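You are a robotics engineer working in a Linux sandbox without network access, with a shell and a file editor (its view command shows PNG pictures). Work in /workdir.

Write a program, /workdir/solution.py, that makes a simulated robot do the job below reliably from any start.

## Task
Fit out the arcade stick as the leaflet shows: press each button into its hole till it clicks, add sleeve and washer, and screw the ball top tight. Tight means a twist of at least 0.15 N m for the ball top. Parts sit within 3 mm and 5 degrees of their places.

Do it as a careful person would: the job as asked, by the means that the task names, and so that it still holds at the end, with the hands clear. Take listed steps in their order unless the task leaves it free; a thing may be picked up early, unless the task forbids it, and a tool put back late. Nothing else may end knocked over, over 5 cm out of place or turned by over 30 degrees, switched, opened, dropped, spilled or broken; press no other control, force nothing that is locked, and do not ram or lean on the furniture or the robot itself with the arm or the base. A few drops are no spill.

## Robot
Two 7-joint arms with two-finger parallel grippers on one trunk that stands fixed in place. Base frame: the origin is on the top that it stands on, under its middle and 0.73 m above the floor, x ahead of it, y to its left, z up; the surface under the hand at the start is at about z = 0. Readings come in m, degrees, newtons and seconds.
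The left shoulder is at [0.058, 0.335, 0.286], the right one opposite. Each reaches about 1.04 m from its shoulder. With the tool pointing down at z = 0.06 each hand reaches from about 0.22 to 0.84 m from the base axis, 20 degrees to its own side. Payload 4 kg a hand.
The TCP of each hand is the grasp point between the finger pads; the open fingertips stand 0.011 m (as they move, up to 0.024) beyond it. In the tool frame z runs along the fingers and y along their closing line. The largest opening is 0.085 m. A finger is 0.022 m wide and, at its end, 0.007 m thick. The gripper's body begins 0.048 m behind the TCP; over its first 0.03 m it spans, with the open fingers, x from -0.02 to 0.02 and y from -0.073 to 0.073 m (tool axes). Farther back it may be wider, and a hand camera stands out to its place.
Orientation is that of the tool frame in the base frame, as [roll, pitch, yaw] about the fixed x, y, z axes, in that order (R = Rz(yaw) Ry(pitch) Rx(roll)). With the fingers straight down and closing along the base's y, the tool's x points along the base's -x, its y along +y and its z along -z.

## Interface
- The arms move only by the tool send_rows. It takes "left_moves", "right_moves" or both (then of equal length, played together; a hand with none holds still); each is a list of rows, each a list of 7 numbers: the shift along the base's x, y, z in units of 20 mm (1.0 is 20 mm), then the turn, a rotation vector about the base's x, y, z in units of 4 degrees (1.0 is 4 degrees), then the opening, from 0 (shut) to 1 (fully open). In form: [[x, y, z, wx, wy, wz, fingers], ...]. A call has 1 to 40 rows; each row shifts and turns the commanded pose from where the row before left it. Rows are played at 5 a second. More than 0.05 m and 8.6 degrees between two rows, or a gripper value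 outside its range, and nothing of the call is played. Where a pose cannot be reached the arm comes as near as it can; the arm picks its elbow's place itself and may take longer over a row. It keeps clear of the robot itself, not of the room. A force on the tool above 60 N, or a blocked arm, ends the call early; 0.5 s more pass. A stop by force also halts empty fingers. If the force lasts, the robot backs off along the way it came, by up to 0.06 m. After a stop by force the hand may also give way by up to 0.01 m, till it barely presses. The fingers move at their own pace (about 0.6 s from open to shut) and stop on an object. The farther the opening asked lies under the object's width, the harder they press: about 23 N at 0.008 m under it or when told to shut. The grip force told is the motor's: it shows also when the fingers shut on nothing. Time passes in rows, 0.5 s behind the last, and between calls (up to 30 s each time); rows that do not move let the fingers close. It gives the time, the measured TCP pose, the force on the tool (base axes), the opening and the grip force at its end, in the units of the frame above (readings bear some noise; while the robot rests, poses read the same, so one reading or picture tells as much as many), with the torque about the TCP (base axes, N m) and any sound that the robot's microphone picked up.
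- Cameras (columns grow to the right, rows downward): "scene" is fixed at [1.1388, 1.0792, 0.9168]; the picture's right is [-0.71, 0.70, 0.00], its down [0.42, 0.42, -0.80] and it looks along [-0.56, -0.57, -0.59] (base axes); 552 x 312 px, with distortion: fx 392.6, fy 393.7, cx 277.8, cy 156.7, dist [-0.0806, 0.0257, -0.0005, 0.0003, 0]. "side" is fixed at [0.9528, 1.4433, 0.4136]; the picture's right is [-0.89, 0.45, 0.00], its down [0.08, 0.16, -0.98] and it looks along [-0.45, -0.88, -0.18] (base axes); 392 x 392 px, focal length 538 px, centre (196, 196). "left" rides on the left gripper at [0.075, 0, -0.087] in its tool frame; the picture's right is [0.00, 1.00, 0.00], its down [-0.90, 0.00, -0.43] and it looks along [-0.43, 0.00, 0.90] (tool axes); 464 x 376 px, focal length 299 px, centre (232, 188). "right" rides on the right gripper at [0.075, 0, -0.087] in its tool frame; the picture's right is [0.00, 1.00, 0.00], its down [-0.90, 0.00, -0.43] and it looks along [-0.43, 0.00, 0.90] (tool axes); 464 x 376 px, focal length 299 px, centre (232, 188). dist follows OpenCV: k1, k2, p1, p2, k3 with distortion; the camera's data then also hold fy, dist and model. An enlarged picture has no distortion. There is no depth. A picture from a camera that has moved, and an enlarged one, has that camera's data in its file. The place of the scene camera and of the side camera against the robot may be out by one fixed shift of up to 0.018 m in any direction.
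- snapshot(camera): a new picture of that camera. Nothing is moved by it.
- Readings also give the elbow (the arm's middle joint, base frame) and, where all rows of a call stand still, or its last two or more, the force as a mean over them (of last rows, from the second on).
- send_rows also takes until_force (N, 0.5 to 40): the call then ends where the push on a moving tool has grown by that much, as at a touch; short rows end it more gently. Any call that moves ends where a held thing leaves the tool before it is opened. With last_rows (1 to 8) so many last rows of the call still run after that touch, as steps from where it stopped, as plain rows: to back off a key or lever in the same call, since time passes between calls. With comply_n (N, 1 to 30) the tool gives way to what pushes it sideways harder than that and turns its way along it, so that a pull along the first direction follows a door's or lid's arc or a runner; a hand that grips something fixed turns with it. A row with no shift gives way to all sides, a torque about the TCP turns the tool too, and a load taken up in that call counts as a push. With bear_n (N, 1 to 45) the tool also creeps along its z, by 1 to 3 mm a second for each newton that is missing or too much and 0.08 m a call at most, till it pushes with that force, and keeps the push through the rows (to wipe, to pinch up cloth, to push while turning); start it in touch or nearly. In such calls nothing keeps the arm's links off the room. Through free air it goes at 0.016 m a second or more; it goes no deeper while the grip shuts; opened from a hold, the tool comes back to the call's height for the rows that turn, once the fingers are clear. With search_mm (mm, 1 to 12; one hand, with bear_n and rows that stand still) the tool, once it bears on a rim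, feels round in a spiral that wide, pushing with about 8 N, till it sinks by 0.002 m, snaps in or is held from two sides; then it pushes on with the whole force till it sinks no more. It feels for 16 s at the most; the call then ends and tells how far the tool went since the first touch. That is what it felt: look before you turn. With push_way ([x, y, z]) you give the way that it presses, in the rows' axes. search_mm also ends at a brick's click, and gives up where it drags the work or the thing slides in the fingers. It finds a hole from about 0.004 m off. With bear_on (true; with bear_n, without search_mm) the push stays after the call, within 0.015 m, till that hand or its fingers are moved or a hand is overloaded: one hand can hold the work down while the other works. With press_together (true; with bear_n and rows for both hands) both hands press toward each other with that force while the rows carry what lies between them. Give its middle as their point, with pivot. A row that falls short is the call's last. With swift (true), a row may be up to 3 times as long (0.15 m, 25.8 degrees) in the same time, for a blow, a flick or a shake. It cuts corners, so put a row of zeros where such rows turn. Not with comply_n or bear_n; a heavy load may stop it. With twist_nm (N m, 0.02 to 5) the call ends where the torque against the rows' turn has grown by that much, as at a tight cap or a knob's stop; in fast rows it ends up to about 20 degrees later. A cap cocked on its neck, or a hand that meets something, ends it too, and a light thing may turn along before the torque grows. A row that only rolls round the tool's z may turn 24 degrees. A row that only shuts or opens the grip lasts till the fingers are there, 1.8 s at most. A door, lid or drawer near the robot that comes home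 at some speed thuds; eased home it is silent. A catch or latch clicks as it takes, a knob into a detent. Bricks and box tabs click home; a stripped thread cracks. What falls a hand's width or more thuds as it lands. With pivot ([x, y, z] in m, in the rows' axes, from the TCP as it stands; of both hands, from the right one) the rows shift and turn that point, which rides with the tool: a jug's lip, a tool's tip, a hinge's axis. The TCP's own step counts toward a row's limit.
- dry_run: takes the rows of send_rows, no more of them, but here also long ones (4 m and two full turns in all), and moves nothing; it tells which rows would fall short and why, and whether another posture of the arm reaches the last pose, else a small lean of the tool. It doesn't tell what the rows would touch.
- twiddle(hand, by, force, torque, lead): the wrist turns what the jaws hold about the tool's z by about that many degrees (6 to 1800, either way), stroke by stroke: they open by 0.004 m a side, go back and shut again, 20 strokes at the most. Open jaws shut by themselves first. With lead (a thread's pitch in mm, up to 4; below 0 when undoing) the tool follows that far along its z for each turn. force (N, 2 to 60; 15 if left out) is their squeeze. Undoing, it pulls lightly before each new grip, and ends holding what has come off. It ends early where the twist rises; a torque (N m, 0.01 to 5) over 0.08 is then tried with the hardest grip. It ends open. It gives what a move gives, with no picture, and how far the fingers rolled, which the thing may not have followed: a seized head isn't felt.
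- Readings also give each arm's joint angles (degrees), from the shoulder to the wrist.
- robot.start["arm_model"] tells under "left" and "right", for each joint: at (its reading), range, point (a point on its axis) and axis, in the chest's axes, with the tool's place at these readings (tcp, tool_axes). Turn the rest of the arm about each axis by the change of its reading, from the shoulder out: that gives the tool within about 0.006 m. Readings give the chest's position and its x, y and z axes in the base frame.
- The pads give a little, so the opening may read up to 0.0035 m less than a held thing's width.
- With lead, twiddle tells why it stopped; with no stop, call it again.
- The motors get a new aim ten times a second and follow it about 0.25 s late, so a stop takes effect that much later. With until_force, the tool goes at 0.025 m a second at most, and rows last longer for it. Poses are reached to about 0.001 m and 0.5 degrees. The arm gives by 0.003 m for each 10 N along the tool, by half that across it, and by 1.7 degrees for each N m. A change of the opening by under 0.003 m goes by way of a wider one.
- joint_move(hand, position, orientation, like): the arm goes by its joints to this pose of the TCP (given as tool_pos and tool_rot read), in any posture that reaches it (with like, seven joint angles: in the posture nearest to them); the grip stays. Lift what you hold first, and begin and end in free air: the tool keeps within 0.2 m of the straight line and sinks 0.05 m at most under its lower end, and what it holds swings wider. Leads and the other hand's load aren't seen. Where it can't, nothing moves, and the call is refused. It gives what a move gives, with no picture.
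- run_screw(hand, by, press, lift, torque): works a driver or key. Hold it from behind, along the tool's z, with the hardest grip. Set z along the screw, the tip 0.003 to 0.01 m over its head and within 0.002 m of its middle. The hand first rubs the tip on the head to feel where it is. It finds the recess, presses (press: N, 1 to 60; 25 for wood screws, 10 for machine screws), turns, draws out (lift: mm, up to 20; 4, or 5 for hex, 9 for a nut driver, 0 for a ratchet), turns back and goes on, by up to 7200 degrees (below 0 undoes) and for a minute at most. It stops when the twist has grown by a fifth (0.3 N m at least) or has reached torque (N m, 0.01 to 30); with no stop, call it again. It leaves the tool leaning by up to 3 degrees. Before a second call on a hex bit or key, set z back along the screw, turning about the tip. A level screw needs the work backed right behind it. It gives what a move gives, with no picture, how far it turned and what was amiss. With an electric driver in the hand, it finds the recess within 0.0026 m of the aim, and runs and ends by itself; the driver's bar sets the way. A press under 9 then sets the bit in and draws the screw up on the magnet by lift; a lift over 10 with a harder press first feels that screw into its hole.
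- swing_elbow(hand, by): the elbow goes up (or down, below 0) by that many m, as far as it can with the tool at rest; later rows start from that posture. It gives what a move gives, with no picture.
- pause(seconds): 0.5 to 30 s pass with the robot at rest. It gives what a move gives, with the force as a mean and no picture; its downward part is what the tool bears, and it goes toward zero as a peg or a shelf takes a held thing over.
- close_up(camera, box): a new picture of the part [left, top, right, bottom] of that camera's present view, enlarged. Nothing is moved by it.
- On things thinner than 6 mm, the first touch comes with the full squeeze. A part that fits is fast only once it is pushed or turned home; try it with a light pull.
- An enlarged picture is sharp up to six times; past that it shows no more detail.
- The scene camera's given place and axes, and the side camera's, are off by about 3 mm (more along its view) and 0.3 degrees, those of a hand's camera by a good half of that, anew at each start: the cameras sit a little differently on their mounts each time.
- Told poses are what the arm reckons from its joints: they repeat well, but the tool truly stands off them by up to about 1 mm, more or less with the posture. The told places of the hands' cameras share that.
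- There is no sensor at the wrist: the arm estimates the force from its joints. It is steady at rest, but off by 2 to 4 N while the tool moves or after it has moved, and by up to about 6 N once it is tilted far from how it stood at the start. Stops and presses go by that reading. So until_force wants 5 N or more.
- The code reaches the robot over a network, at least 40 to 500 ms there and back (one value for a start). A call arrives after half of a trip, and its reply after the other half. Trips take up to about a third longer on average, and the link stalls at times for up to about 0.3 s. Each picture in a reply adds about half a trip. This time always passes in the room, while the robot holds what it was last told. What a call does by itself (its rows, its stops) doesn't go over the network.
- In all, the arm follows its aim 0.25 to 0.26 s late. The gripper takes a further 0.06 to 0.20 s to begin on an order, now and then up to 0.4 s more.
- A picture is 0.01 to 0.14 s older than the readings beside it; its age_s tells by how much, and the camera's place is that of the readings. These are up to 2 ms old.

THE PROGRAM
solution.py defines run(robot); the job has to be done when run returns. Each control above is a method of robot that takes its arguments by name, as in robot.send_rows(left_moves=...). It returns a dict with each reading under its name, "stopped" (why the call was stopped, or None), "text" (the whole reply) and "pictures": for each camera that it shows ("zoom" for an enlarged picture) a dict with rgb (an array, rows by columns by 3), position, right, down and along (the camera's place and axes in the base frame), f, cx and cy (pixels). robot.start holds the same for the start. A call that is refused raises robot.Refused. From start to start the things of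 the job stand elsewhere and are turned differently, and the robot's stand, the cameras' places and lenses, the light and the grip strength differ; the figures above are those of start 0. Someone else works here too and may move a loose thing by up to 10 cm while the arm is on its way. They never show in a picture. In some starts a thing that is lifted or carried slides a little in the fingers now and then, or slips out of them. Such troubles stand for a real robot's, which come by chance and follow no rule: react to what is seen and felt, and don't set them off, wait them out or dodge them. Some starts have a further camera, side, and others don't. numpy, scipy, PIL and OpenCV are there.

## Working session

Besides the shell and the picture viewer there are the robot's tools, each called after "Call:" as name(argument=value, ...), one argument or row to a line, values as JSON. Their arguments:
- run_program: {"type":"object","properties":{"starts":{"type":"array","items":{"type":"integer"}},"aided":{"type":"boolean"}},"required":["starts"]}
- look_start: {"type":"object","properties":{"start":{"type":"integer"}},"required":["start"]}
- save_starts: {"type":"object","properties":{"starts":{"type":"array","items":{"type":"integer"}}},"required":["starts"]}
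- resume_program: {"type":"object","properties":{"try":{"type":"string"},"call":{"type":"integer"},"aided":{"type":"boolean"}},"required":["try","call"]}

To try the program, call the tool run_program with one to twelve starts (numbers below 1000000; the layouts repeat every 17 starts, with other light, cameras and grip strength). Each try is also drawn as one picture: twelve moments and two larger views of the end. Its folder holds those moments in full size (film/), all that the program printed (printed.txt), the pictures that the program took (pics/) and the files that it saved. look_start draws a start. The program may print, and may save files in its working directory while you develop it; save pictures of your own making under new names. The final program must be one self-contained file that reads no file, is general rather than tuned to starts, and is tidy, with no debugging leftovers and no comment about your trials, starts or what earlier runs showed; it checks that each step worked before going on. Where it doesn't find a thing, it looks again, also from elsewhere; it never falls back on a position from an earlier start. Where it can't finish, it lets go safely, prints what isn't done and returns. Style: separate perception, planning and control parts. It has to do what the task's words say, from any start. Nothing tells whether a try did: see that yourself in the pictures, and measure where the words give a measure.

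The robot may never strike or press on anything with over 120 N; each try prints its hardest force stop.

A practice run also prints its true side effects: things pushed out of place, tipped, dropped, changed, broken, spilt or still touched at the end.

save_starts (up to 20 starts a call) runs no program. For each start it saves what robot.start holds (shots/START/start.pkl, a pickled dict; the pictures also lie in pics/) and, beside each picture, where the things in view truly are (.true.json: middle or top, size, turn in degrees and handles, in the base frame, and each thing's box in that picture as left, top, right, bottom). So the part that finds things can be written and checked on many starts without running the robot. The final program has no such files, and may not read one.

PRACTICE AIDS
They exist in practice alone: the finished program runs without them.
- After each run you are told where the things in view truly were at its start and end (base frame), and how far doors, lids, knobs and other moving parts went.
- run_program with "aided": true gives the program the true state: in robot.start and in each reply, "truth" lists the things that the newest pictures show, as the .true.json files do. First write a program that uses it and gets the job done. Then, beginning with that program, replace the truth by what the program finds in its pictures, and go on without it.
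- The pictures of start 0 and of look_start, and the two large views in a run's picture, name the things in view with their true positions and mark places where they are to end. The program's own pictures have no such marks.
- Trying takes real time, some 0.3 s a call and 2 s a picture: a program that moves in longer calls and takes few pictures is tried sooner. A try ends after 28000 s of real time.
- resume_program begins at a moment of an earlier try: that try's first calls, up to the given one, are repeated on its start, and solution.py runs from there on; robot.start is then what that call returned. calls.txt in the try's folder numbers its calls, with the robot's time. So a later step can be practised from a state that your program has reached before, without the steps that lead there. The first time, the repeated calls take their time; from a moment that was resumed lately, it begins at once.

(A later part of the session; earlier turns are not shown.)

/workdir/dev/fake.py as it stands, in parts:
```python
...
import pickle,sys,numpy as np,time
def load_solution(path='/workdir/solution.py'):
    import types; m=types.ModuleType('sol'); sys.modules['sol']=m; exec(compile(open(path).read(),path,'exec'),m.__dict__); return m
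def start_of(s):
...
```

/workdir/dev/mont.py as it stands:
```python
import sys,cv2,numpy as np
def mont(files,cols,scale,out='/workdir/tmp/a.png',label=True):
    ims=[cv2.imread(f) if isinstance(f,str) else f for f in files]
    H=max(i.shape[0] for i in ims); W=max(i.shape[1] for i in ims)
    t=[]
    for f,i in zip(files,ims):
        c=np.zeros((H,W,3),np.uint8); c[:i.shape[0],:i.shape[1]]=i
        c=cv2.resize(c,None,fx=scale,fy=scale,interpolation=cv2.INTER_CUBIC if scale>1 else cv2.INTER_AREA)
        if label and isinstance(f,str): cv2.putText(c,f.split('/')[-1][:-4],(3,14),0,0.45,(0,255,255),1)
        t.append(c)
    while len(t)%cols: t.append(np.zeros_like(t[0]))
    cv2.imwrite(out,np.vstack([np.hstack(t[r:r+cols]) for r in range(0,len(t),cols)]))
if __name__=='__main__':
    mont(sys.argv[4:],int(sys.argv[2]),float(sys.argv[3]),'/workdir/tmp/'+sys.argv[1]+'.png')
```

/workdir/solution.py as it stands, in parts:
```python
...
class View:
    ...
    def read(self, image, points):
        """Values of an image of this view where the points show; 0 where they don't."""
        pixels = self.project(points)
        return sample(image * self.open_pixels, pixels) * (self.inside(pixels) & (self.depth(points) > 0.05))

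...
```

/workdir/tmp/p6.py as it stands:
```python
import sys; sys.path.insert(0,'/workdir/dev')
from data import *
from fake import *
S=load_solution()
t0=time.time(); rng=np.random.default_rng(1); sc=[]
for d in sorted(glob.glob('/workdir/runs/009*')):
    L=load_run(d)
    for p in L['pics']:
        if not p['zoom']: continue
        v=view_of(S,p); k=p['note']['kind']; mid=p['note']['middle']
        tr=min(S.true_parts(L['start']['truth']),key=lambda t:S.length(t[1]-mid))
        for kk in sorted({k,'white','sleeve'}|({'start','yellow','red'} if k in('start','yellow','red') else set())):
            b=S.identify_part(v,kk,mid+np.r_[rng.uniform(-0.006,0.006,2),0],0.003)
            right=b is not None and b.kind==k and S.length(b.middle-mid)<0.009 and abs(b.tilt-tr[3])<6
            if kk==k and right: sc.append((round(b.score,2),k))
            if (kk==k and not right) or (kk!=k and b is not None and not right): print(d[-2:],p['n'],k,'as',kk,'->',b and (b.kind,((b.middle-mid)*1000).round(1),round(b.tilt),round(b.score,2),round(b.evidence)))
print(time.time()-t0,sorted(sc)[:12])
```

View /workdir/tmp/a.png

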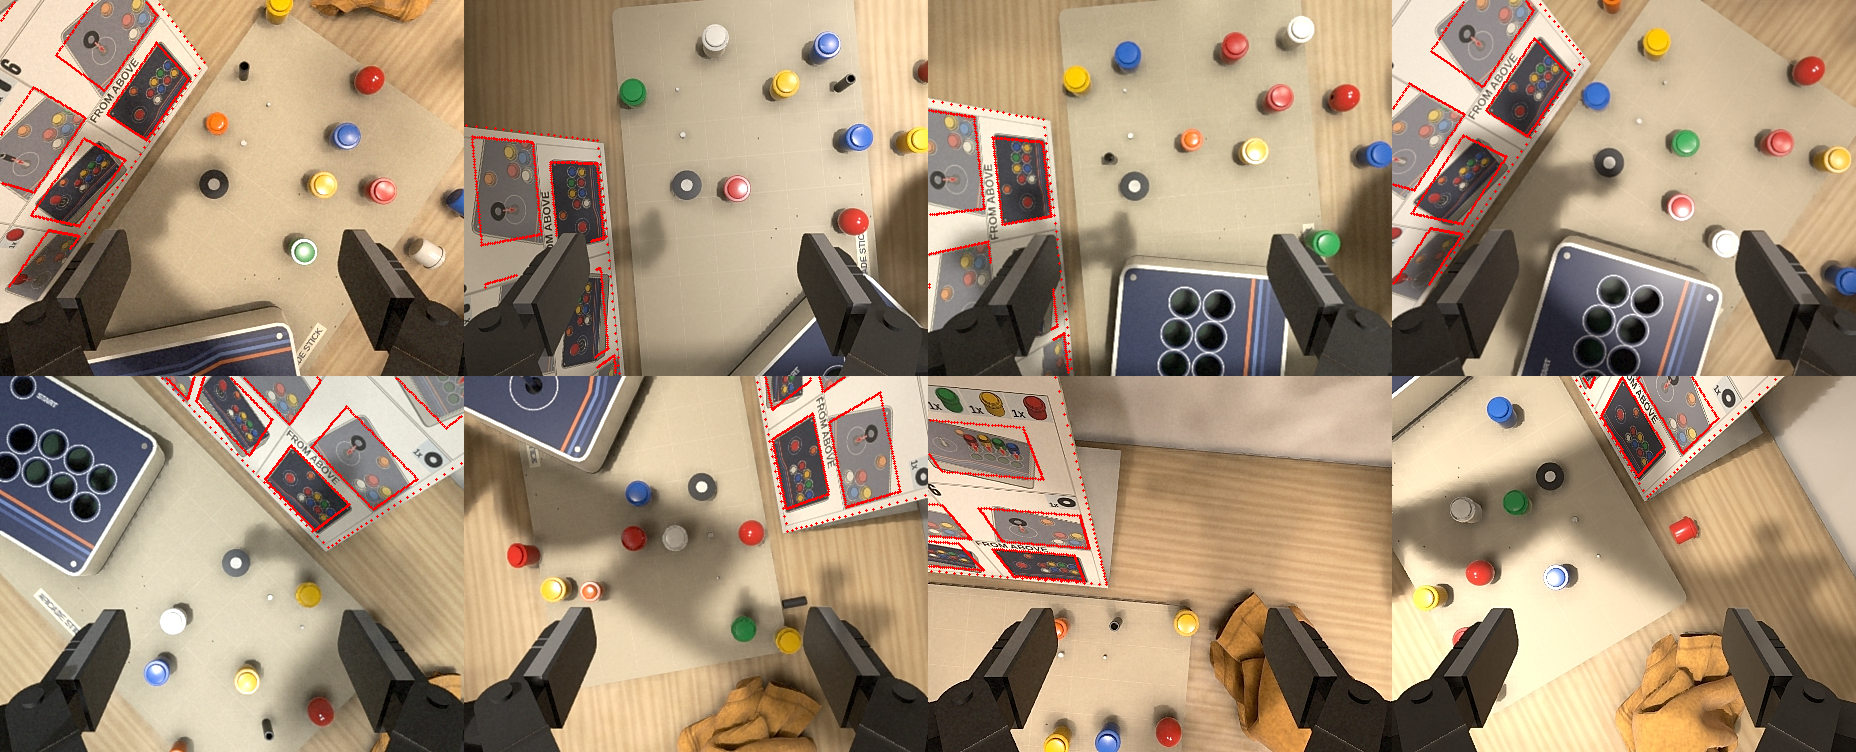

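```bash
cd /workdir && export OMP_NUM_THREADS=1 OPENBLAS_NUM_THREADS=1; echo 7 1 5 11 | xargs -n1 -P2 timeout 250 python3 -u dev/kin.py 2>&1 | cut -c1-330; python3 tmp/p6.py 2>&1 | tail -8 | cut -c1-300
```

```text
Traceback (most recent call last):
  File "/workdir/dev/kin.py", line 89, in go
    try: S.Job(K).run()
         ~~~~~~~~~~~~^^
  File "/workdir/solution.py", line 2142, in run
    self.prepare()
    ~~~~~~~~~~~~^^
  File "/workdir/solution.py", line 2122, in prepare
    self.lookout.locate_case()
    ~~~~~~~~~~~~~~~~~~~~~~~~^^
  File "/workdir/solution.py", line 2231, in g
    _say('>>',name,*[x if isinstance(x,tuple) else '' for x in a]); r=f(self,*a,**k)
    ~~~~^^^^^^^^^^^^^^^^^^^^^^^^^^^^^^^^^^^^^^^^^^^^^^^^^^^^^^^^^^
  File "/workdir/solution.py", line 2204, in _say
    def _say(*a): _b.print('   #',*a,file=SPY.f,flush=True)
                                          ^^^
NameError: name 'SPY' is not defined. Did you mean: 'Spy'?
L 7 sim 6 calls 3 cpu 1 
Traceback (most recent call last):
  File "/workdir/dev/kin.py", line 89, in go
    try: S.Job(K).run()
         ~~~~~~~~~~~~^^
  File "/workdir/solution.py", line 2142, in run
    self.prepare()
    ~~~~~~~~~~~~^^
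  File "/workdir/solution.py", line 2122, in prepare
    self.lookout.locate_case()
    ~~~~~~~~~~~~~~~~~~~~~~~~^^
  File "/workdir/solution.py", line 2231, in g
    _say('>>',name,*[x if isinstance(x,tuple) else '' for x in a]); r=f(self,*a,**k)
    ~~~~^^^^^^^^^^^^^^^^^^^^^^^^^^^^^^^^^^^^^^^^^^^^^^^^^^^^^^^^^^
  File "/workdir/solution.py", line 2204, in _say
    def _say(*a): _b.print('   #',*a,file=SPY.f,flush=True)
                                          ^^^
NameError: name 'SPY' is not defined. Did you mean: 'Spy'?
L 1 sim 8 calls 4 cpu 1 
Traceback (most recent call last):
  File "/workdir/dev/kin.py", line 89, in go
    try: S.Job(K).run()
         ~~~~~~~~~~~~^^
  File "/workdir/solution.py", line 2142, in run
    self.prepare()
    ~~~~~~~~~~~~^^
  File "/workdir/solution.py", line 2122, in prepare
    self.lookout.locate_case()
    ~~~~~~~~~~~~~~~~~~~~~~~~^^
  File "/workdir/solution.py", line 2231, in g
    _say('>>',name,*[x if isinstance(x,tuple) else '' for x in a]); r=f(self,*a,**k)
    ~~~~^^^^^^^^^^^^^^^^^^^^^^^^^^^^^^^^^^^^^^^^^^^^^^^^^^^^^^^^^^
  File "/workdir/solution.py", line 2204, in _say
    def _say(*a): _b.print('   #',*a,file=SPY.f,flush=True)
                                          ^^^
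NameError: name 'SPY' is not defined. Did you mean: 'Spy'?
L 5 sim 4 calls 2 cpu 1 
Traceback (most recent call last):
  File "/workdir/dev/kin.py", line 89, in go
    try: S.Job(K).run()
         ~~~~~~~~~~~~^^
  File "/workdir/solution.py", line 2142, in run
    self.prepare()
    ~~~~~~~~~~~~^^
  File "/workdir/solution.py", line 2122, in prepare
    self.lookout.locate_case()
    ~~~~~~~~~~~~~~~~~~~~~~~~^^
  File "/workdir/solution.py", line 2231, in g
    _say('>>',name,*[x if isinstance(x,tuple) else '' for x in a]); r=f(self,*a,**k)
    ~~~~^^^^^^^^^^^^^^^^^^^^^^^^^^^^^^^^^^^^^^^^^^^^^^^^^^^^^^^^^^
  File "/workdir/solution.py", line 2204, in _say
    def _say(*a): _b.print('   #',*a,file=SPY.f,flush=True)
                                          ^^^
NameError: name 'SPY' is not defined. Did you mean: 'Spy'?
L 11 sim 6 calls 3 cpu 1 
                                         ~~~~~^^^^^^^^^^^^^^^^^^^^^^^^^^^^
  File "/workdir/solution.py", line 2222, in <lambda>
    _wrap('identify_part',lambda r,a,t:(_say('identify',a[1],(a[2]*1000).round(),'->',_fmt(r),_truth(r)),_overlay(a[0],[r])))
                                                                                              ~~~~~~^^^
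  File "/workdir/solution.py", line 2213, in _truth
    if p is None or not SPY.truth: return ''
                        ^^^
NameError: name 'SPY' is not defined. Did you mean: 'Spy'?
```

```bash
cd /workdir && python3 - <<'P'
s=open('dev/fake.py').read()
s=s.replace('''def load_solution(path='/workdir/solution.py'):
''','''def load_solution(path=None):
    import glob,os
    if path is None:
        path='/workdir/tmp/off%d.py'%(os.getpid()%8); open(path,'w').write(''.join(open(f).read() for f in sorted(glob.glob('/workdir/src/*.py'))+['/workdir/dev/hooks.py']))
''')
open('dev/fake.py','w').write(s)
P
export OMP_NUM_THREADS=1 OPENBLAS_NUM_THREADS=1; echo 7 1 5 11 | xargs -n1 -P2 timeout 250 python3 -u dev/kin.py 2>&1 | cut -c1-330|tail -20; python3 tmp/p6.py 2>&1 | tail -8 | cut -c1-300
```

```text
The arcade stick is fitted out.
L 1 sim 640 calls 332 cpu 32 l:start0/0 l:red0/0 l:yellow0/0 l:green0/0 l:blue0/0 l:white0/0 l:blue0/9 l:red17/18 l:yellow0/0 l:sleeve90/87 down90 l:sleeve90/45 l:washer0/0 l:ball0/0
The arcade stick is fitted out.
L 7 sim 608 calls 331 cpu 35 l:start0/0 l:red0/0 l:yellow0/0 l:green0/0 l:blue0/18 l:white0/0 l:blue0/0 l:red0/0 l:yellow0/0 l:sleeve0/0 l:washer0/0 l:ball93/56 down90 l:ball90/44 down0 l:ball0/0
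The arcade stick is fitted out.
L 11 sim 560 calls 296 cpu 31 l:start0/9 l:red0/0 l:yellow0/0 l:green0/0 l:blue0/0 l:white0/0 l:blue0/0 l:red0/0 l:yellow0/9 l:sleeve0/10 l:washer0/10 l:ball0/0
The arcade stick is fitted out.
L 5 sim 688 calls 367 cpu 42 l:start0/0 l:red0/9 l:yellow0/0 l:green0/0 l:blue0/0 l:white85/101 down86 l:white86/45 down0 l:white0/0 l:blue85/102 down86 l:blue86/44 down0 l:blue0/0 l:red0/0 l:yellow0/0 l:sleeve0/0 l:washer0/0 l:ball0/0
31 23 ball as ball -> ('ball', array([-0.1, -2. , -8.8]), 0, np.float64(0.93), 69)
129.53852128982544 [(np.float64(0.49), 'yellow'), (np.float64(0.5), 'green'), (np.float64(0.55), 'red'), (np.float64(0.57), 'start'), (np.float64(0.59), 'yellow'), (np.float64(0.6), 'blue'), (np.float64(0.62), 'white'), (np.float64(0.64), 'green'), (np.float64(0.64), 'yellow'), (np.float64(0.65), 'g
```

Call:
run_program(
  starts=[7,18,22],
  aided=true,
)

```text
start 7: the program ran to its end; ended at 1906 s after 1194 calls; force stops 0; side effects: none; picture: runs/015_start7/film.png
truly, at the start (base frame, m): arcade stick case middle [0.561, 0.286, 0.05], turned -145.0 degrees; shaft sleeve middle [0.414, 0.031, 0.022], turned 44.0 degrees; dust washer middle [0.422, 0.076, 0.016], turned -135.0 degrees; small start button middle [0.332, 0.095, 0.022], turned 161.0 degrees; red push button middle [0.209, 0.062, 0.022], turned 73.0 degrees; yellow push button middle [0.293, 0.163, 0.022], turned -141.0 degrees; green push button middle [0.325, 0.303, 0.022], turned 16.0 degrees; blue push button middle [0.195, 0.287, 0.016], turned -82.0 degrees; white push button middle [0.142, 0.111, 0.022], turned 114.0 degrees; blue push button middle [0.302, -0.033, 0.022], turned 46.0 degrees; red push button middle [0.223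, 0.145, 0.022], turned 98.0 degrees; yellow push button middle [0.366, -0.063, 0.022], turned 38.0 degrees; ball top middle [0.163, 0.211, 0.016], turned 57.0 degrees; orange t-shirt middle [0.155, -0.179, 0.032], its own corners (two of the hem, then the upper outer ends) [[0.102, -0.238, 0.001], [0.147, -0.181, 0.001], [0.259, -0.213, 0.001], [0.062, -0.163, 0.001]], the middle of its top edge [0.23, -0.135, 0.005], 20% lying open; project mat middle [0.449, 0.216, 0.008], turned -135.0 degrees; arcade stick leaflet middle [0.644, 0.015, 0.133], turned -135.0 degrees
truly, at the end (base frame, m): arcade stick case middle [0.561, 0.286, 0.05], turned -145.0 degrees; shaft sleeve middle [0.628, 0.333, 0.068], turned 104.0 degrees; dust washer middle [0.629, 0.333, 0.059], turned -133.0 degrees; small start button middle [0.629, 0.248, 0.05], turned 171.0 degrees; red push button middle [0.497, 0.256, 0.05], turned 121.0 degrees; yellow push button middle [0.549, 0.244, 0.05], turned -89.0 degrees; green push button middle [0.519, 0.223, 0.05], turned 28.0 degrees; blue push button middle [0.486, 0.208, 0.05], turned -70.0 degrees; white push button middle [0.548, 0.308, 0.05], turned 178.0 degrees; blue push button middle [0.527, 0.276, 0.05], turned -171.0 degrees; red push button middle [0.57, 0.276, 0.05], turned 135.0 degrees; yellow push button middle [0.464, 0.24, 0.05], turned 15.0 degrees; ball top middle [0.332, 0.097, 0.022], turned -6.0 degrees; project mat middle [0.449, 0.216, 0.008], turned -135.0 degrees; orange t-shirt middle [0.155, -0.179, 0.032], its own corners (two of the hem, then the upper outer ends) [[0.102, -0.238, 0.001], [0.147, -0.181, 0.001], [0.259, -0.213, 0.001], [0.062, -0.163, 0.001]], the middle of its top edge [0.23, -0.135, 0.005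], 20% lying open
Step 12 (ball): the part is not where it was; trying again.
Step 12 (ball): the part was not found; trying again.
Step 12 (ball): the part was not found; trying again.
Step 12 (ball): the part was not found; trying again.
Step 12 (ball): the part was not found; trying again.
Step 12 (ball): the part was not found; trying again.
Step 12 (ball): the part was not found; trying again.
Step 12 (ball): the part was not found; trying again.
Step 12 (ball): the part was not found; trying again.
Step 12 (ball): the part was not found; trying again.
Step 12 (ball): the part was not found; trying again.
Step 12 (ball): the part was not found; trying again.
Step 12 (ball): the part was not found; trying again.
Not done: ball
calls 1194 t 1905.5 cpu 161

start 18: the program ran to its end; ended at 2086 s after 1560 calls; force stops 0; side effects: none; picture: runs/015_start18/film.png
truly, at the start (base frame, m): arcade stick case middle [0.31, 0.466, 0.05], turned 55.0 degrees; shaft sleeve middle [0.544, 0.074, 0.006], turned -90.0 degrees; dust washer middle [0.445, 0.252, 0.016], turned -90.0 degrees; small start button middle [0.278, 0.139, 0.022], turned 110.0 degrees; red push button middle [0.193, 0.202, 0.019], turned 66.0 degrees; yellow push button middle [0.52, 0.031, 0.022], turned -93.0 degrees; green push button middle [0.465, 0.056, 0.022], turned -112.0 degrees; blue push button middle [0.055, 0.153, 0.016], turned 141.0 degrees; white push button middle [0.398, 0.188, 0.022], turned -112.0 degrees; blue push button middle [0.361, 0.254, 0.022], turned -134.0 degrees; red push button middle [0.345, 0.197, 0.022], turned 8.0 degrees; yellow push button middle [0.231, 0.15, 0.022], turned -179.0 degrees; ball top middle [0.499, 0.178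, 0.023], turned -131.0 degrees; orange t-shirt middle [0.436, -0.117, 0.032], its own corners (two of the hem, then the upper outer ends) [[0.44, -0.196, 0.001], [0.432, -0.124, 0.001], [0.534, -0.068, 0.001], [0.359, -0.172, 0.001]], the middle of its top edge [0.458, -0.033, 0.005], 20% lying open; project mat middle [0.365, 0.37, 0.008], turned -90.0 degrees; arcade stick leaflet middle [0.642, 0.381, 0.133], turned -90.0 degrees
truly, at the end (base frame, m): arcade stick case middle [0.309, 0.466, 0.05], turned 54.0 degrees; shaft sleeve middle [0.26, 0.399, 0.067], turned 9.0 degrees; dust washer middle [0.445, 0.252, 0.016], turned -90.0 degrees; small start button middle [0.232, 0.479, 0.048], turned -86.0 degrees; red push button middle [0.359, 0.516, 0.052], turned -151.0 degrees; yellow push button middle [0.384, 0.542, 0.052], turned -63.0 degrees; green push button middle [0.327, 0.539, 0.051], turned -69.0 degrees; blue push button middle [0.338, 0.487, 0.051], turned -15.0 degrees; white push button middle [0.328, 0.45, 0.051], turned -96.0 degrees; blue push button middle [0.353, 0.565, 0.051], turned -86.0 degrees; red push button middle [0.296, 0.473, 0.05], turned 51.0 degrees; yellow push button middle [0.306, 0.51, 0.05], turned -50.0 degrees; ball top middle [0.499, 0.178, 0.023], turned -131.0 degrees; orange t-shirt middle [0.436, -0.117, 0.032], its own corners (two of the hem, then the upper outer ends) [[0.44, -0.196, 0.001], [0.432, -0.124, 0.001], [0.534, -0.068, 0.001], [0.359, -0.172, 0.001]], the middle of its top edge [0.458, -0.033, 0.005], 20% lying open
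Step 10 (sleeve): no arm can get hold of the part; trying again.
Step 10 (sleeve): the hand found no steady way to the part; trying again.
Step 10 (sleeve): the part is not in its place; trying again.
Step 10 (sleeve): the part is not where it was; trying again.
Step 10 (sleeve): no arm can get hold of the part; trying again.
Step 10 (sleeve): the part was not found; trying again.
Step 10 (sleeve): no arm can get hold of the part; trying again.
Step 10 (sleeve): the part is not where it was; trying again.
Step 10 (sleeve): the part was not found; trying again.
Step 10 (sleeve): no arm can get hold of the part; trying again.
Step 10 (sleeve): no arm can get hold of the part; trying again.
Not done: sleeve, washer, ball
calls 1560 t 2086.4 cpu 306

start 22: the program ran to its end; ended at 2471 s after 1393 calls; force stops 0; side effects: none; picture: runs/015_start22/film.png
truly, at the start (base frame, m): arcade stick case middle [0.54, 0.379, 0.05], turned 1.0 degrees; shaft sleeve middle [0.395, -0.023, 0.022], turned 127.0 degrees; dust washer middle [0.457, 0.111, 0.016], turned -135.0 degrees; small start button middle [0.44, 0.038, 0.022], turned 130.0 degrees; red push button middle [0.253, 0.156, 0.022], turned 32.0 degrees; yellow push button middle [0.324, 0.136, 0.022], turned 104.0 degrees; green push button middle [0.362, 0.212, 0.022], turned -39.0 degrees; blue push button middle [0.285, 0.081, 0.022], turned -79.0 degrees; white push button middle [0.204, 0.245, 0.016], turned 44.0 degrees; blue push button middle [0.144, 0.191, 0.016], turned 39.0 degrees; red push button middle [0.276, 0.252, 0.022], turned 134.0 degrees; yellow push button middle [0.338, -0.096, 0.022], turned 135.0 degrees; ball top middle [0.24, 0.016, 0.023], turned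 -130.0 degrees; orange t-shirt middle [0.19, -0.143, 0.032], its own corners (two of the hem, then the upper outer ends) [[0.137, -0.202, 0.001], [0.182, -0.145, 0.001], [0.294, -0.178, 0.001], [0.097, -0.128, 0.001]], the middle of its top edge [0.265, -0.1, 0.005], 20% lying open; project mat middle [0.484, 0.251, 0.008], turned -135.0 degrees
truly, at the end (base frame, m): arcade stick case middle [0.54, 0.379, 0.05], turned 1.0 degrees; shaft sleeve middle [0.458, 0.379, 0.067], turned 142.0 degrees; dust washer middle [0.457, 0.379, 0.058], turned -57.0 degrees; small start button middle [0.505, 0.449, 0.048], turned -121.0 degrees; red push button middle [0.61, 0.37, 0.052], turned 135.0 degrees; yellow push button middle [0.574, 0.408, 0.05], turned -169.0 degrees; green push button middle [0.61, 0.409, 0.051], turned -51.0 degrees; blue push button middle [0.646, 0.403, 0.051], turned 18.0 degrees; white push button middle [0.539, 0.354, 0.051], turned -76.0 degrees; blue push button middle [0.574, 0.369, 0.051], turned 129.0 degrees; red push button middle [0.538, 0.393, 0.05], turned -152.0 degrees; yellow push button middle [0.646, 0.364, 0.052], turned 169.0 degrees; ball top middle [0.24, 0.016, 0.023], turned -130.0 degrees; orange t-shirt middle [0.19, -0.143, 0.032], its own corners (two of the hem, then the upper outer ends) [[0.137, -0.202, 0.001], [0.182, -0.145, 0.001], [0.294, -0.178, 0.001], [0.097, -0.128, 0.001]], the middle of its top edge [0.265, -0.1, 0.005], 20% lying open; project mat middle [0.484, 0.251, 0.008], turned -135.0 degrees
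Step 12 (ball): the part was not found; trying again.
Step 12 (ball): the part was not found; trying again.
Step 12 (ball): the part was not found; trying again.
Step 12 (ball): the part was not found; trying again.
Step 12 (ball): the part was not found; trying again.
Step 12 (ball): the part was not found; trying again.
Step 12 (ball): the part was not found; trying again.
Step 12 (ball): the part was not found; trying again.
Step 12 (ball): the part was not found; trying again.
Step 12 (ball): the part was not found; trying again.
Step 12 (ball): the part was not found; trying again.
Step 12 (ball): the part was not found; trying again.
Step 12 (ball): the part was not found; trying again.
Step 12 (ball): the part was not found; trying again.
Not done: ball
calls 1393 t 2471.1 cpu 185
```

```bash
cd /workdir; grep -n "ball" runs/015_start22/calls.log | grep -v PRINT | cut -c1-200 | head -12; echo; grep -n "ball\|hole" runs/015_start7/calls.log | grep -v PRINT | cut -c1-220 | head -40
```

```text
65:   # identify ball [283. 258.  20.] -> red [275.7 253.   33.3] ax [0.005 0.003 1.   ] tilt 0.3 sc 0.77 | err [-0.4  0.9  1.5] true tilt 0
67:   # identify ball [ 153. -165.   20.] -> None 
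109:   # identify ball [ 152. -182.   20.] -> None 
850:   # >> attempt ('ball', 0, 0.0425)
865:   # identify ball [ 153. -165.   20.] -> None 
915:   # >> attempt ('ball', 0, 0.0425)
978:   # >> attempt ('ball', 0, 0.0425)
1041:   # >> attempt ('ball', 0, 0.0425)
1104:   # >> attempt ('ball', 0, 0.0425)
1167:   # >> attempt ('ball', 0, 0.0425)
1230:   # >> attempt ('ball', 0, 0.0425)
1293:   # >> attempt ('ball', 0, 0.0425)

44:   # identify red [165. 209.  20.] -> ball [162.5 209.4  16.1] ax [0. 0. 1.] tilt 0.0 sc 0.81 | err [-0.5 -1.6  0.6] true tilt 93
673:   # >> attempt ('ball', 0, 0.0425)
674:   # >> inspect_ball 
679:   # hole None
683:   # hole [-0.5509  0.8278 -0.1056]
684:   # >> approach  ('ball', 0, 0.0425)
685:   # plan_pick ball [163.5 209.6  16.3] ax [-0.551  0.828 -0.106] tilt 96.1 sc 0.00 lean<= 90 -> [] cpu 0.1
686:   # plan_pick ball [163.5 209.6  16.3] ax [-0.551  0.828 -0.106] tilt 96.1 sc 0.00 lean<= 90 -> [] cpu 0.1
687:   # plan_pick ball [163.5 209.6  16.3] ax [-0.551  0.828 -0.106] tilt 96.1 sc 0.00 lean<= 135 -> ('cost 6.6 clear 6.6', 'lean', 117, 'low', np.False_) cpu 0.9
692:   # identify ball [163. 210.  16.] -> ball [164.1 209.8  16.4] ax [0. 0. 1.] tilt 0.0 sc 0.87 | err [ 1.1 -1.2  0.9] true tilt 93
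698:   # plan_pick ball [164.1 209.8  16.4] ax [-0.551  0.828 -0.106] tilt 96.1 sc 0.00 lean<= 90 -> [] cpu 0.1
699:   # plan_pick ball [164.1 209.8  16.4] ax [-0.551  0.828 -0.106] tilt 96.1 sc 0.00 lean<= 90 -> [] cpu 0.1
700:   # plan_pick ball [164.1 209.8  16.4] ax [-0.551  0.828 -0.106] tilt 96.1 sc 0.00 lean<= 135 -> ('cost 6.4 clear 6.6', 'lean', 117, 'low', np.False_) cpu 0.9
710:   # held ball [ 0.  0. 14.] ax [-0.891  0.     0.454] tilt 63.0 sc 0.00 -> ball [-0.1  0.3 13.4] ax [-0.891 -0.     0.454] tilt 63.0 sc 0.87 | err [ 1.6 -1.7  1.1] true tilt 93
711:   # >> put_down ('ball', 0, 0.0425)
715:   # held ball [-0.1  0.3 13.4] ax [-0.891  0.     0.454] tilt 63.0 sc 0.00 -> ball [-0.8 -0.8 13.9] ax [-0.891  0.     0.454] tilt 63.0 sc 0.86 | err [ 0.8 -0.4  1.2] true tilt 87
720:   # >> attempt ('ball', 0, 0.0425)
721:   # >> inspect_ball 
725:   # hole [ 0.4767  0.8689 -0.1332]
726:   # >> approach  ('ball', 0, 0.0425)
727:   # plan_pick ball [332.7  95.5  22. ] ax [ 0.477  0.869 -0.133] tilt 97.7 sc 0.00 lean<= 90 -> ('cost 6.8 clear 6.6', 'lean', 45, 'low', np.True_) cpu 0.3
733:   # identify ball [333.  96.  22.] -> red [334.1  97.6  34.4] ax [0.017 0.002 1.   ] tilt 1.0 sc 0.45 | err [-163.1 -158.5  -25.4] true tilt 0
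735:   # >> attempt ('ball', 0, 0.0425)
790:   # identify ball [559. 266.  70.] -> None 
795:   # identify ball [ 119. -206.   20.] -> None 
806:   # >> attempt ('ball', 0, 0.0425)
855:   # identify ball [560. 266.  70.] -> None 
860:   # identify ball [ 118. -205.   20.] -> None 
871:   # >> attempt ('ball', 0, 0.0425)
920:   # identify ball [560. 266.  70.] -> None 
925:   # identify ball [ 119. -205.   20.] -> None 
936:   # >> attempt ('ball', 0, 0.0425)
985:   # identify ball [558. 266.  70.] -> None 
990:   # identify ball [ 118. -205.   20.] -> None 
1001:   # >> attempt ('ball', 0, 0.0425)
1050:   # identify ball [559. 266.  70.] -> None 
1055:   # identify ball [ 119. -205.   20.] -> None 
1066:   # >> attempt ('ball', 0, 0.0425)
1115:   # identify ball [560. 266.  70.] -> None 
1120:   # identify ball [ 118. -205.   20.] -> None 
```

```bash
cd /workdir && grep -n "identify red" runs/015_start22/calls.log | cut -c1-200 | head; dev/lg 015_start7 "identify ball \[333" 1 1; dev/lg 015_start22 "identify red" 0 0 1; grep -B1 "identify red" runs/015_start22/calls.log | grep close_up | head -5
```

```text
39:   # identify red [239.  15.  20.] -> red [247.1  20.6  38.2] ax [0.291 0.169 0.941] tilt 19.7 sc 0.44 | err [  -8.8 -137.     6.9] true tilt 0
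41:   # identify red [252. 158.  20.] -> red [253.2 156.2  33.1] ax [-0.006  0.003  1.   ] tilt 0.4 sc 0.88 | err [0.3 0.2 1.3] true tilt 0
179:   # identify red [276. 253.  24.] -> red [276.3 252.9  33. ] ax [-0.008 -0.001  1.   ] tilt 0.5 sc 0.86 | err [0.4 0.9 1.2] true tilt 0
650:   # identify red [253. 156.  23.] -> red [252.5 156.2  33.1] ax [0.006 0.006 1.   ] tilt 0.5 sc 0.79 | err [-0.6  0.1  1.3] true tilt 0
467 rows l t 723.1 [0.3381, 0.1054, 0.1306] [-179.9, -52.6, -118.8] F [0.8, 0.1, -1.4] gap 0.0555
468 # identify ball [333. 96. 22.] -> red [334.1 97.6 34.4] ax [0.017 0.002 1. ] tilt 1.0 sc 0.45 | err [-163.1 -158.5 -25.4] true tilt 0
 # PRINT Step 12 (ball): the part is not where it was; trying again.
28 # identify red [239. 15. 20.] -> red [247.1 20.6 38.2] ax [0.291 0.169 0.941] tilt 19.7 sc 0.44 | err [ -8.8 -137. 6.9] true tilt 0
28 close_up left 
29 close_up left 
133 close_up left 
428 close_up left 
```

```bash
cd /workdir && python3 dev/mont.py a 4 1 runs/015_start22/p028.png runs/015_start22/o028.jpg runs/015_start7/p468.png runs/015_start7/o468.jpg
```

```text
(no output)
```

View /workdir/tmp/a.png

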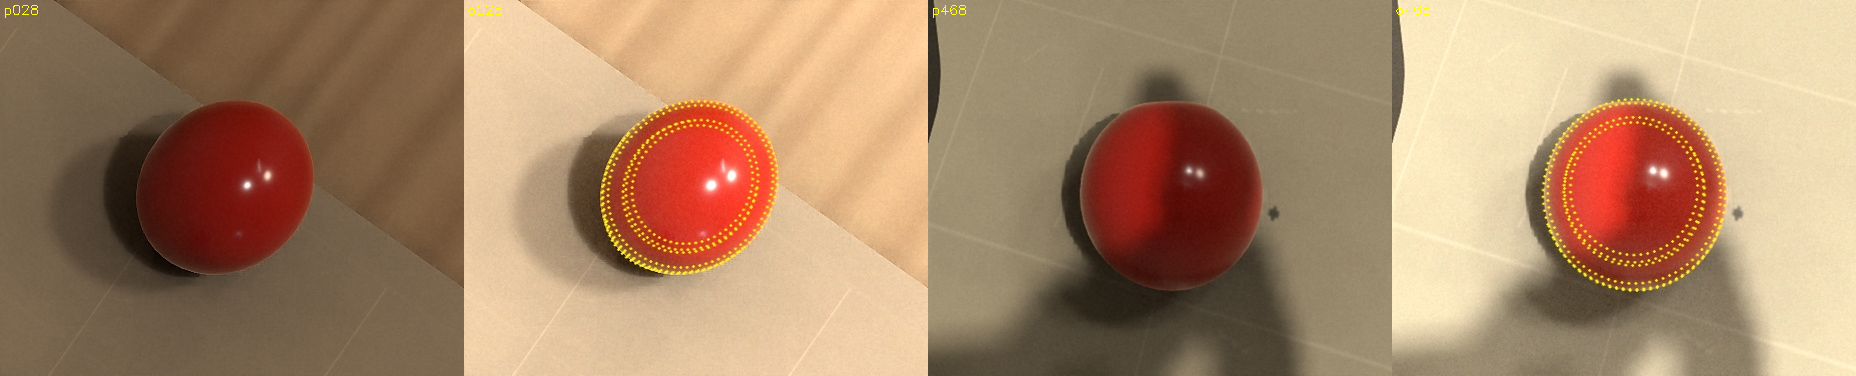

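```bash
cd /workdir && awk '/attempt \(.sleeve/{f=1} f' runs/015_start18/calls.log | grep "^   #" | grep -v "identify \(red\|white\|yellow\|start\|blue\|green\|ball\)" | cut -c4-200 | head -120
```

```text
# >> attempt ('sleeve', 0, 0.019)
# >> approach  ('sleeve', 0, 0.019)
# plan_pick sleeve [333.4 317.1  10.7] ax [0.593 0.804 0.028] tilt 88.4 sc 0.51 lean<= 50 -> [] cpu 0.0
# plan_pick sleeve [333.4 317.1  10.7] ax [0.593 0.804 0.028] tilt 88.4 sc 0.51 lean<= 50 -> [] cpu 0.0
# plan_pick sleeve [333.4 317.1  10.7] ax [0.593 0.804 0.028] tilt 88.4 sc 0.51 lean<= 90 -> [] cpu 0.1
# plan_pick sleeve [333.4 317.1  10.7] ax [0.593 0.804 0.028] tilt 88.4 sc 0.51 lean<= 90 -> [] cpu 0.1
# plan_pick sleeve [333.4 317.1  10.7] ax [0.593 0.804 0.028] tilt 88.4 sc 0.51 lean<= 135 -> [] cpu 0.1
# plan_pick sleeve [333.4 317.1  10.7] ax [0.593 0.804 0.028] tilt 88.4 sc 0.51 lean<= 135 -> [] cpu 0.1
# plan_pick sleeve [333.4 317.1  10.7] ax [0.593 0.804 0.028] tilt 88.4 sc 0.51 lean<= 50 -> [] cpu 0.0
# plan_pick sleeve [333.4 317.1  10.7] ax [0.593 0.804 0.028] tilt 88.4 sc 0.51 lean<= 50 -> [] cpu 0.0
# plan_pick sleeve [333.4 317.1  10.7] ax [0.593 0.804 0.028] tilt 88.4 sc 0.51 lean<= 50 -> [] cpu 0.0
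# plan_pick sleeve [333.4 317.1  10.7] ax [0.593 0.804 0.028] tilt 88.4 sc 0.51 lean<= 90 -> [] cpu 0.1
# plan_pick sleeve [333.4 317.1  10.7] ax [0.593 0.804 0.028] tilt 88.4 sc 0.51 lean<= 90 -> [] cpu 0.1
# plan_pick sleeve [333.4 317.1  10.7] ax [0.593 0.804 0.028] tilt 88.4 sc 0.51 lean<= 90 -> [] cpu 0.1
# plan_pick sleeve [333.4 317.1  10.7] ax [0.593 0.804 0.028] tilt 88.4 sc 0.51 lean<= 135 -> [] cpu 0.1
# plan_pick sleeve [333.4 317.1  10.7] ax [0.593 0.804 0.028] tilt 88.4 sc 0.51 lean<= 135 -> [] cpu 0.1
# plan_pick sleeve [333.4 317.1  10.7] ax [0.593 0.804 0.028] tilt 88.4 sc 0.51 lean<= 135 -> [] cpu 0.1
# PRINT Step 10 (sleeve): no arm can get hold of the part; trying again.
# >> attempt ('sleeve', 0, 0.019)
# >> search 
# >> approach  ('sleeve', 0, 0.019)
# plan_pick sleeve [552.2  73.5   8.5] ax [0.999 0.017 0.037] tilt 87.9 sc 0.72 lean<= 50 -> [] cpu 0.0
# plan_pick sleeve [552.2  73.5   8.5] ax [0.999 0.017 0.037] tilt 87.9 sc 0.72 lean<= 50 -> [] cpu 0.0
# plan_pick sleeve [552.2  73.5   8.5] ax [0.999 0.017 0.037] tilt 87.9 sc 0.72 lean<= 90 -> [] cpu 0.3
# plan_pick sleeve [552.2  73.5   8.5] ax [0.999 0.017 0.037] tilt 87.9 sc 0.72 lean<= 90 -> [] cpu 0.3
# plan_pick sleeve [552.2  73.5   8.5] ax [0.999 0.017 0.037] tilt 87.9 sc 0.72 lean<= 135 -> ('cost 6.7 clear 5.5', 'lean', 72, 'low', np.True_) cpu 1.0
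# identify sleeve [543.  73.   8.] -> sleeve [551.8  72.9   5. ] ax [ 1.    -0.003 -0.003] tilt 90.2 sc 0.66 | err [-1.2 -1.1 -1. ] true tilt 90
# identify sleeve [537.  27.  20.] -> None 
# plan_pick sleeve [551.8  72.9   5. ] ax [ 1.    -0.003 -0.003] tilt 90.2 sc 0.66 lean<= 50 -> [] cpu 0.0
# plan_pick sleeve [551.8  72.9   5. ] ax [ 1.    -0.003 -0.003] tilt 90.2 sc 0.66 lean<= 50 -> [] cpu 0.0
# plan_pick sleeve [551.8  72.9   5. ] ax [ 1.    -0.003 -0.003] tilt 90.2 sc 0.66 lean<= 90 -> [] cpu 0.3
# plan_pick sleeve [551.8  72.9   5. ] ax [ 1.    -0.003 -0.003] tilt 90.2 sc 0.66 lean<= 90 -> [] cpu 0.3
# plan_pick sleeve [551.8  72.9   5. ] ax [ 1.    -0.003 -0.003] tilt 90.2 sc 0.66 lean<= 135 -> ('cost 5.6 clear 5.6', 'lean', 87, 'low', np.True_) cpu 2.0
# >> pick  
# held sleeve [ 0.1  0.  20.4] ax [ 0.999  0.    -0.052] tilt 93.0 sc 0.00 -> sleeve [ 1.3  1.9 20.5] ax [ 0.997 -0.031 -0.076] tilt 94.4 sc 0.67 | err [ 0.8 -2.3 -1.3] true tilt 90
# >> put_down ('sleeve', 0, 0.019)
# held sleeve [ 1.3  1.9 20.5] ax [ 0.997 -0.031 -0.076] tilt 94.4 sc 0.67 -> sleeve [-0.4  1.7 22.7] ax [ 0.997 -0.018 -0.074] tilt 94.2 sc 0.70 | err [-2.  -2.6 -3.6] true tilt 91
# >> attempt ('sleeve', 0, 0.019)
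# >> approach  ('sleeve', 0, 0.019)
# plan_pick sleeve [418.2 122.    9.1] ax [ 1.     0.    -0.003] tilt 90.2 sc 0.70 lean<= 50 -> ('cost 9.9 clear 6.1', 'lean', 45, 'low', np.True_) cpu 0.1
# identify sleeve [409. 122.   9.] -> sleeve [417.9 123.1   7.9] ax [ 1.    -0.015 -0.014] tilt 90.8 sc 0.73 | err [-2.1 -0.7 -4. ] true tilt 90
# plan_pick sleeve [417.9 123.1   7.9] ax [ 1.    -0.015 -0.014] tilt 90.8 sc 0.73 lean<= 50 -> ('cost 7.4 clear 5.8', 'lean', 45, 'low', np.True_) cpu 0.1
# >> pick  
# held sleeve [-5.5  0.3 23.7] ax [-0.707 -0.    -0.707] tilt 135.0 sc 0.00 -> sleeve [-6.7 -1.1 26.1] ax [-0.715 -0.018 -0.698] tilt 134.3 sc 0.86 | err [-2.7 -1.3 -1.5] true tilt 90
# >> carry ('sleeve', 0, 0.019)
# held sleeve [-6.7 -1.1 26.1] ax [-0.715 -0.018 -0.698] tilt 134.3 sc 0.86 -> sleeve [-9.5  1.2 32.1] ax [-0.902  0.001 -0.431] tilt 115.6 sc 0.63 | err [-3.4  3.6 -4.4] true tilt 2
# case [309.6 465.3  56.7] [-1.02 -1.23 54.07] moved [ 0.9  0.4 -0.2] share 0.63
# >> put_down ('sleeve', 0, 0.019)
# held sleeve [-9.5  1.2 32.1] ax [-0.902  0.001 -0.431] tilt 115.6 sc 0.63 -> sleeve [-8.7  0.1 32.5] ax [-0.902  0.006 -0.432] tilt 115.6 sc 0.63 | err [-0.9 -2.5 -5.9] true tilt 69
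# >> attempt ('sleeve', 0, 0.019)
# >> approach  ('sleeve', 0, 0.019)
# plan_pick sleeve [392.1 316.7  10.5] ax [0.504 0.864 0.002] tilt 89.9 sc 0.63 lean<= 50 -> [] cpu 0.0
# plan_pick sleeve [392.1 316.7  10.5] ax [0.504 0.864 0.002] tilt 89.9 sc 0.63 lean<= 50 -> [] cpu 0.0
# plan_pick sleeve [392.1 316.7  10.5] ax [0.504 0.864 0.002] tilt 89.9 sc 0.63 lean<= 90 -> [] cpu 0.3
# plan_pick sleeve [392.1 316.7  10.5] ax [0.504 0.864 0.002] tilt 89.9 sc 0.63 lean<= 90 -> [] cpu 0.3
# plan_pick sleeve [392.1 316.7  10.5] ax [0.504 0.864 0.002] tilt 89.9 sc 0.63 lean<= 135 -> ('cost 5.4 clear 5.3', 'lean', 72, 'low', np.True_) cpu 1.0
# identify sleeve [388. 309.  11.] -> sleeve [385.6 303.   12.5] ax [-0.514 -0.854 -0.08 ] tilt 94.6 sc 0.88 | err [-0.8 -2.3  1.2] true tilt 90
# identify sleeve [326. 305.  20.] -> None 
# identify washer [330. 310.  20.] -> None 
# plan_pick sleeve [385.6 303.   12.5] ax [-0.514 -0.854 -0.08 ] tilt 94.6 sc 0.88 lean<= 50 -> ('cost 7.4 clear 3.8', 'lean', 45, 'low', np.True_) cpu 0.3
# identify sleeve [390. 311.  13.] -> sleeve [395.6 321.   10.9] ax [ 0.517  0.856 -0.01 ] tilt 90.6 sc 0.88 | err [-0.1  0.3 -1. ] true tilt 90
# plan_pick sleeve [395.6 321.   10.9] ax [ 0.517  0.856 -0.01 ] tilt 90.6 sc 0.88 lean<= 50 -> [] cpu 0.0
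# plan_pick sleeve [395.6 321.   10.9] ax [ 0.517  0.856 -0.01 ] tilt 90.6 sc 0.88 lean<= 50 -> [] cpu 0.0
# plan_pick sleeve [395.6 321.   10.9] ax [ 0.517  0.856 -0.01 ] tilt 90.6 sc 0.88 lean<= 90 -> [] cpu 0.3
# plan_pick sleeve [395.6 321.   10.9] ax [ 0.517  0.856 -0.01 ] tilt 90.6 sc 0.88 lean<= 90 -> [] cpu 0.3
# plan_pick sleeve [395.6 321.   10.9] ax [ 0.517  0.856 -0.01 ] tilt 90.6 sc 0.88 lean<= 135 -> ('cost 6.0 clear 5.4', 'lean', 72, 'low', np.True_) cpu 1.0
# identify sleeve [391. 313.  11.] -> sleeve [385.6 303.   12.8] ax [-0.515 -0.856 -0.05 ] tilt 92.9 sc 0.88 | err [-0.8 -2.3  1.2] true tilt 90
# plan_pick sleeve [385.6 303.   12.8] ax [-0.515 -0.856 -0.05 ] tilt 92.9 sc 0.88 lean<= 50 -> ('cost 6.7 clear 5.6', 'lean', 45, 'low', np.True_) cpu 0.3
# identify sleeve [390. 311.  13.] -> sleeve [395.2 321.1  10.5] ax [ 0.516  0.856 -0.008] tilt 90.4 sc 0.89 | err [-0.4  0.4 -1.4] true tilt 90
# plan_pick sleeve [395.2 321.1  10.5] ax [ 0.516  0.856 -0.008] tilt 90.4 sc 0.89 lean<= 50 -> [] cpu 0.0
# plan_pick sleeve [395.2 321.1  10.5] ax [ 0.516  0.856 -0.008] tilt 90.4 sc 0.89 lean<= 50 -> [] cpu 0.0
# plan_pick sleeve [395.2 321.1  10.5] ax [ 0.516  0.856 -0.008] tilt 90.4 sc 0.89 lean<= 90 -> [] cpu 0.3
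# plan_pick sleeve [395.2 321.1  10.5] ax [ 0.516  0.856 -0.008] tilt 90.4 sc 0.89 lean<= 90 -> [] cpu 0.3
# plan_pick sleeve [395.2 321.1  10.5] ax [ 0.516  0.856 -0.008] tilt 90.4 sc 0.89 lean<= 135 -> ('cost 5.7 clear 5.2', 'lean', 72, 'low', np.True_) cpu 1.0
# identify sleeve [391. 313.  11.] -> sleeve [395.4 318.9  11.7] ax [0.517 0.856 0.004] tilt 89.8 sc 0.72 | err [-0.3 -1.8 -0.4] true tilt 90
# PRINT Step 10 (sleeve): the hand found no steady way to the part; trying again.
# >> attempt ('sleeve', 0, 0.019)
# >> search 
# identify sleeve [388. 308.  20.] -> sleeve [386.1 303.8   8.6] ax [-0.513 -0.858  0.018] tilt 88.9 sc 0.65 | err [-0.3 -1.4 -3.6] true tilt 90
# >> approach  ('sleeve', 0, 0.019)
# plan_pick sleeve [386.1 303.8   8.6] ax [-0.513 -0.858  0.018] tilt 88.9 sc 0.65 lean<= 50 -> ('cost 6.3 clear 6.0', 'lean', 45, 'low', np.True_) cpu 0.3
# identify sleeve [391. 312.   8.] -> sleeve [395.1 321.2  10.5] ax [ 0.516  0.857 -0.009] tilt 90.5 sc 0.89 | err [-0.5  0.5 -1.4] true tilt 90
# identify sleeve [373. 370.  20.] -> None 
# plan_pick sleeve [395.1 321.2  10.5] ax [ 0.516  0.857 -0.009] tilt 90.5 sc 0.89 lean<= 50 -> [] cpu 0.0
# plan_pick sleeve [395.1 321.2  10.5] ax [ 0.516  0.857 -0.009] tilt 90.5 sc 0.89 lean<= 50 -> [] cpu 0.0
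# plan_pick sleeve [395.1 321.2  10.5] ax [ 0.516  0.857 -0.009] tilt 90.5 sc 0.89 lean<= 90 -> [] cpu 0.3
# plan_pick sleeve [395.1 321.2  10.5] ax [ 0.516  0.857 -0.009] tilt 90.5 sc 0.89 lean<= 90 -> [] cpu 0.4
# plan_pick sleeve [395.1 321.2  10.5] ax [ 0.516  0.857 -0.009] tilt 90.5 sc 0.89 lean<= 135 -> ('cost 5.7 clear 5.2', 'lean', 72, 'low', np.True_) cpu 1.0
# identify sleeve [391. 313.  11.] -> sleeve [385.6 303.3  12.6] ax [-0.513 -0.857 -0.051] tilt 92.9 sc 0.86 | err [-0.7 -2.   1.1] true tilt 90
# plan_pick sleeve [385.6 303.3  12.6] ax [-0.513 -0.857 -0.051] tilt 92.9 sc 0.86 lean<= 50 -> ('cost 6.8 clear 3.1', 'lean', 45, 'low', np.True_) cpu 0.3
# identify sleeve [390. 311.  13.] -> sleeve [395.4 320.9  10.8] ax [ 0.517  0.856 -0.009] tilt 90.5 sc 0.87 | err [-0.3  0.2 -1.2] true tilt 90
# plan_pick sleeve [395.4 320.9  10.8] ax [ 0.517  0.856 -0.009] tilt 90.5 sc 0.87 lean<= 50 -> [] cpu 0.0
# plan_pick sleeve [395.4 320.9  10.8] ax [ 0.517  0.856 -0.009] tilt 90.5 sc 0.87 lean<= 50 -> [] cpu 0.0
# plan_pick sleeve [395.4 320.9  10.8] ax [ 0.517  0.856 -0.009] tilt 90.5 sc 0.87 lean<= 90 -> [] cpu 0.4
# plan_pick sleeve [395.4 320.9  10.8] ax [ 0.517  0.856 -0.009] tilt 90.5 sc 0.87 lean<= 90 -> [] cpu 0.3
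# plan_pick sleeve [395.4 320.9  10.8] ax [ 0.517  0.856 -0.009] tilt 90.5 sc 0.87 lean<= 135 -> ('cost 6.2 clear 5.4', 'lean', 72, 'low', np.True_) cpu 0.9
# identify sleeve [391. 313.  11.] -> sleeve [395.4 319.1  12.2] ax [0.517 0.856 0.011] tilt 89.4 sc 0.73 | err [-0.2 -1.6  0.1] true tilt 90
# plan_pick sleeve [395.4 319.1  12.2] ax [0.517 0.856 0.011] tilt 89.4 sc 0.73 lean<= 50 -> [] cpu 0.0
# plan_pick sleeve [395.4 319.1  12.2] ax [0.517 0.856 0.011] tilt 89.4 sc 0.73 lean<= 50 -> [] cpu 0.0
# plan_pick sleeve [395.4 319.1  12.2] ax [0.517 0.856 0.011] tilt 89.4 sc 0.73 lean<= 90 -> [] cpu 0.4
# plan_pick sleeve [395.4 319.1  12.2] ax [0.517 0.856 0.011] tilt 89.4 sc 0.73 lean<= 90 -> [] cpu 0.4
# plan_pick sleeve [395.4 319.1  12.2] ax [0.517 0.856 0.011] tilt 89.4 sc 0.73 lean<= 135 -> ('cost 5.6 clear 5.7', 'lean', 72, 'low', np.True_) cpu 0.9
# >> pick  
# held sleeve [ 1.8 -0.3 24.2] ax [ 0.951  0.    -0.309] tilt 108.0 sc 0.00 -> sleeve [ 1.7  0.7 25. ] ax [ 0.959 -0.003 -0.285] tilt 106.5 sc 0.80 | err [-0.5 -1.8 -0.8] true tilt 89
# >> put_down ('sleeve', 0, 0.019)
# held sleeve [ 1.7  0.7 25. ] ax [ 0.959 -0.003 -0.285] tilt 106.5 sc 0.80 -> sleeve [ 1.5  0.7 25. ] ax [ 0.958 -0.006 -0.286] tilt 106.6 sc 0.81 | err [ 0.2 -2.  -0.5] true tilt 89
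# >> attempt ('sleeve', 0, 0.019)
# >> approach  ('sleeve', 0, 0.019)
# plan_pick sleeve [472.  319.5  11.9] ax [0.498 0.867 0.002] tilt 89.9 sc 0.81 lean<= 50 -> ('cost 6.6 clear 6.0', 'lean', 45, 'low', np.True_) cpu 0.1
# identify sleeve [468. 312.  12.] -> sleeve [463.5 302.5  14.1] ax [-0.498 -0.867  0.022] tilt 88.7 sc 0.75 | err [-0.  -2.7  1.9] true tilt 90
# identify sleeve [490. 343.  20.] -> None 
# plan_pick sleeve [463.5 302.5  14.1] ax [-0.498 -0.867  0.022] tilt 88.7 sc 0.75 lean<= 50 -> ('cost 6.2 clear 5.7', 'lean', 45, 'low', np.True_) cpu 0.3
# identify sleeve [468. 310.  14.] -> sleeve [464.3 304.   12. ] ax [-0.494 -0.868 -0.051] tilt 92.9 sc 0.87 | err [ 0.7 -1.1  0.5] true tilt 90
# plan_pick sleeve [464.3 304.   12. ] ax [-0.494 -0.868 -0.051] tilt 92.9 sc 0.87 lean<= 50 -> ('cost 5.8 clear 6.0', 'lean', 45, 'low', np.True_) cpu 0.2
# >> pick  
# held sleeve [-4.9 -0.  22.8] ax [-0.707  0.    -0.707] tilt 135.0 sc 0.00 -> sleeve [-3.2  0.6 23.1] ax [-0.582 -0.03  -0.813] tilt 144.4 sc 0.80 | err [ 0.1 -0.5 -0.7] true tilt 91
# >> carry ('sleeve', 0, 0.019)
# held sleeve [-3.2  0.6 23.1] ax [-0.582 -0.03  -0.813] tilt 144.4 sc 0.80 -> sleeve [-3.9  0.  24.3] ax [-0.613 -0.037 -0.789] tilt 142.1 sc 0.78 | err [ 0.1 -2.  -0.6] true tilt 175
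# case [311.  463.8  57.5] [-1.   -1.06 54.58] moved [ 1.4 -1.5  0.8] share 0.84
# >> insert ('sleeve', 0, 0.019)
```

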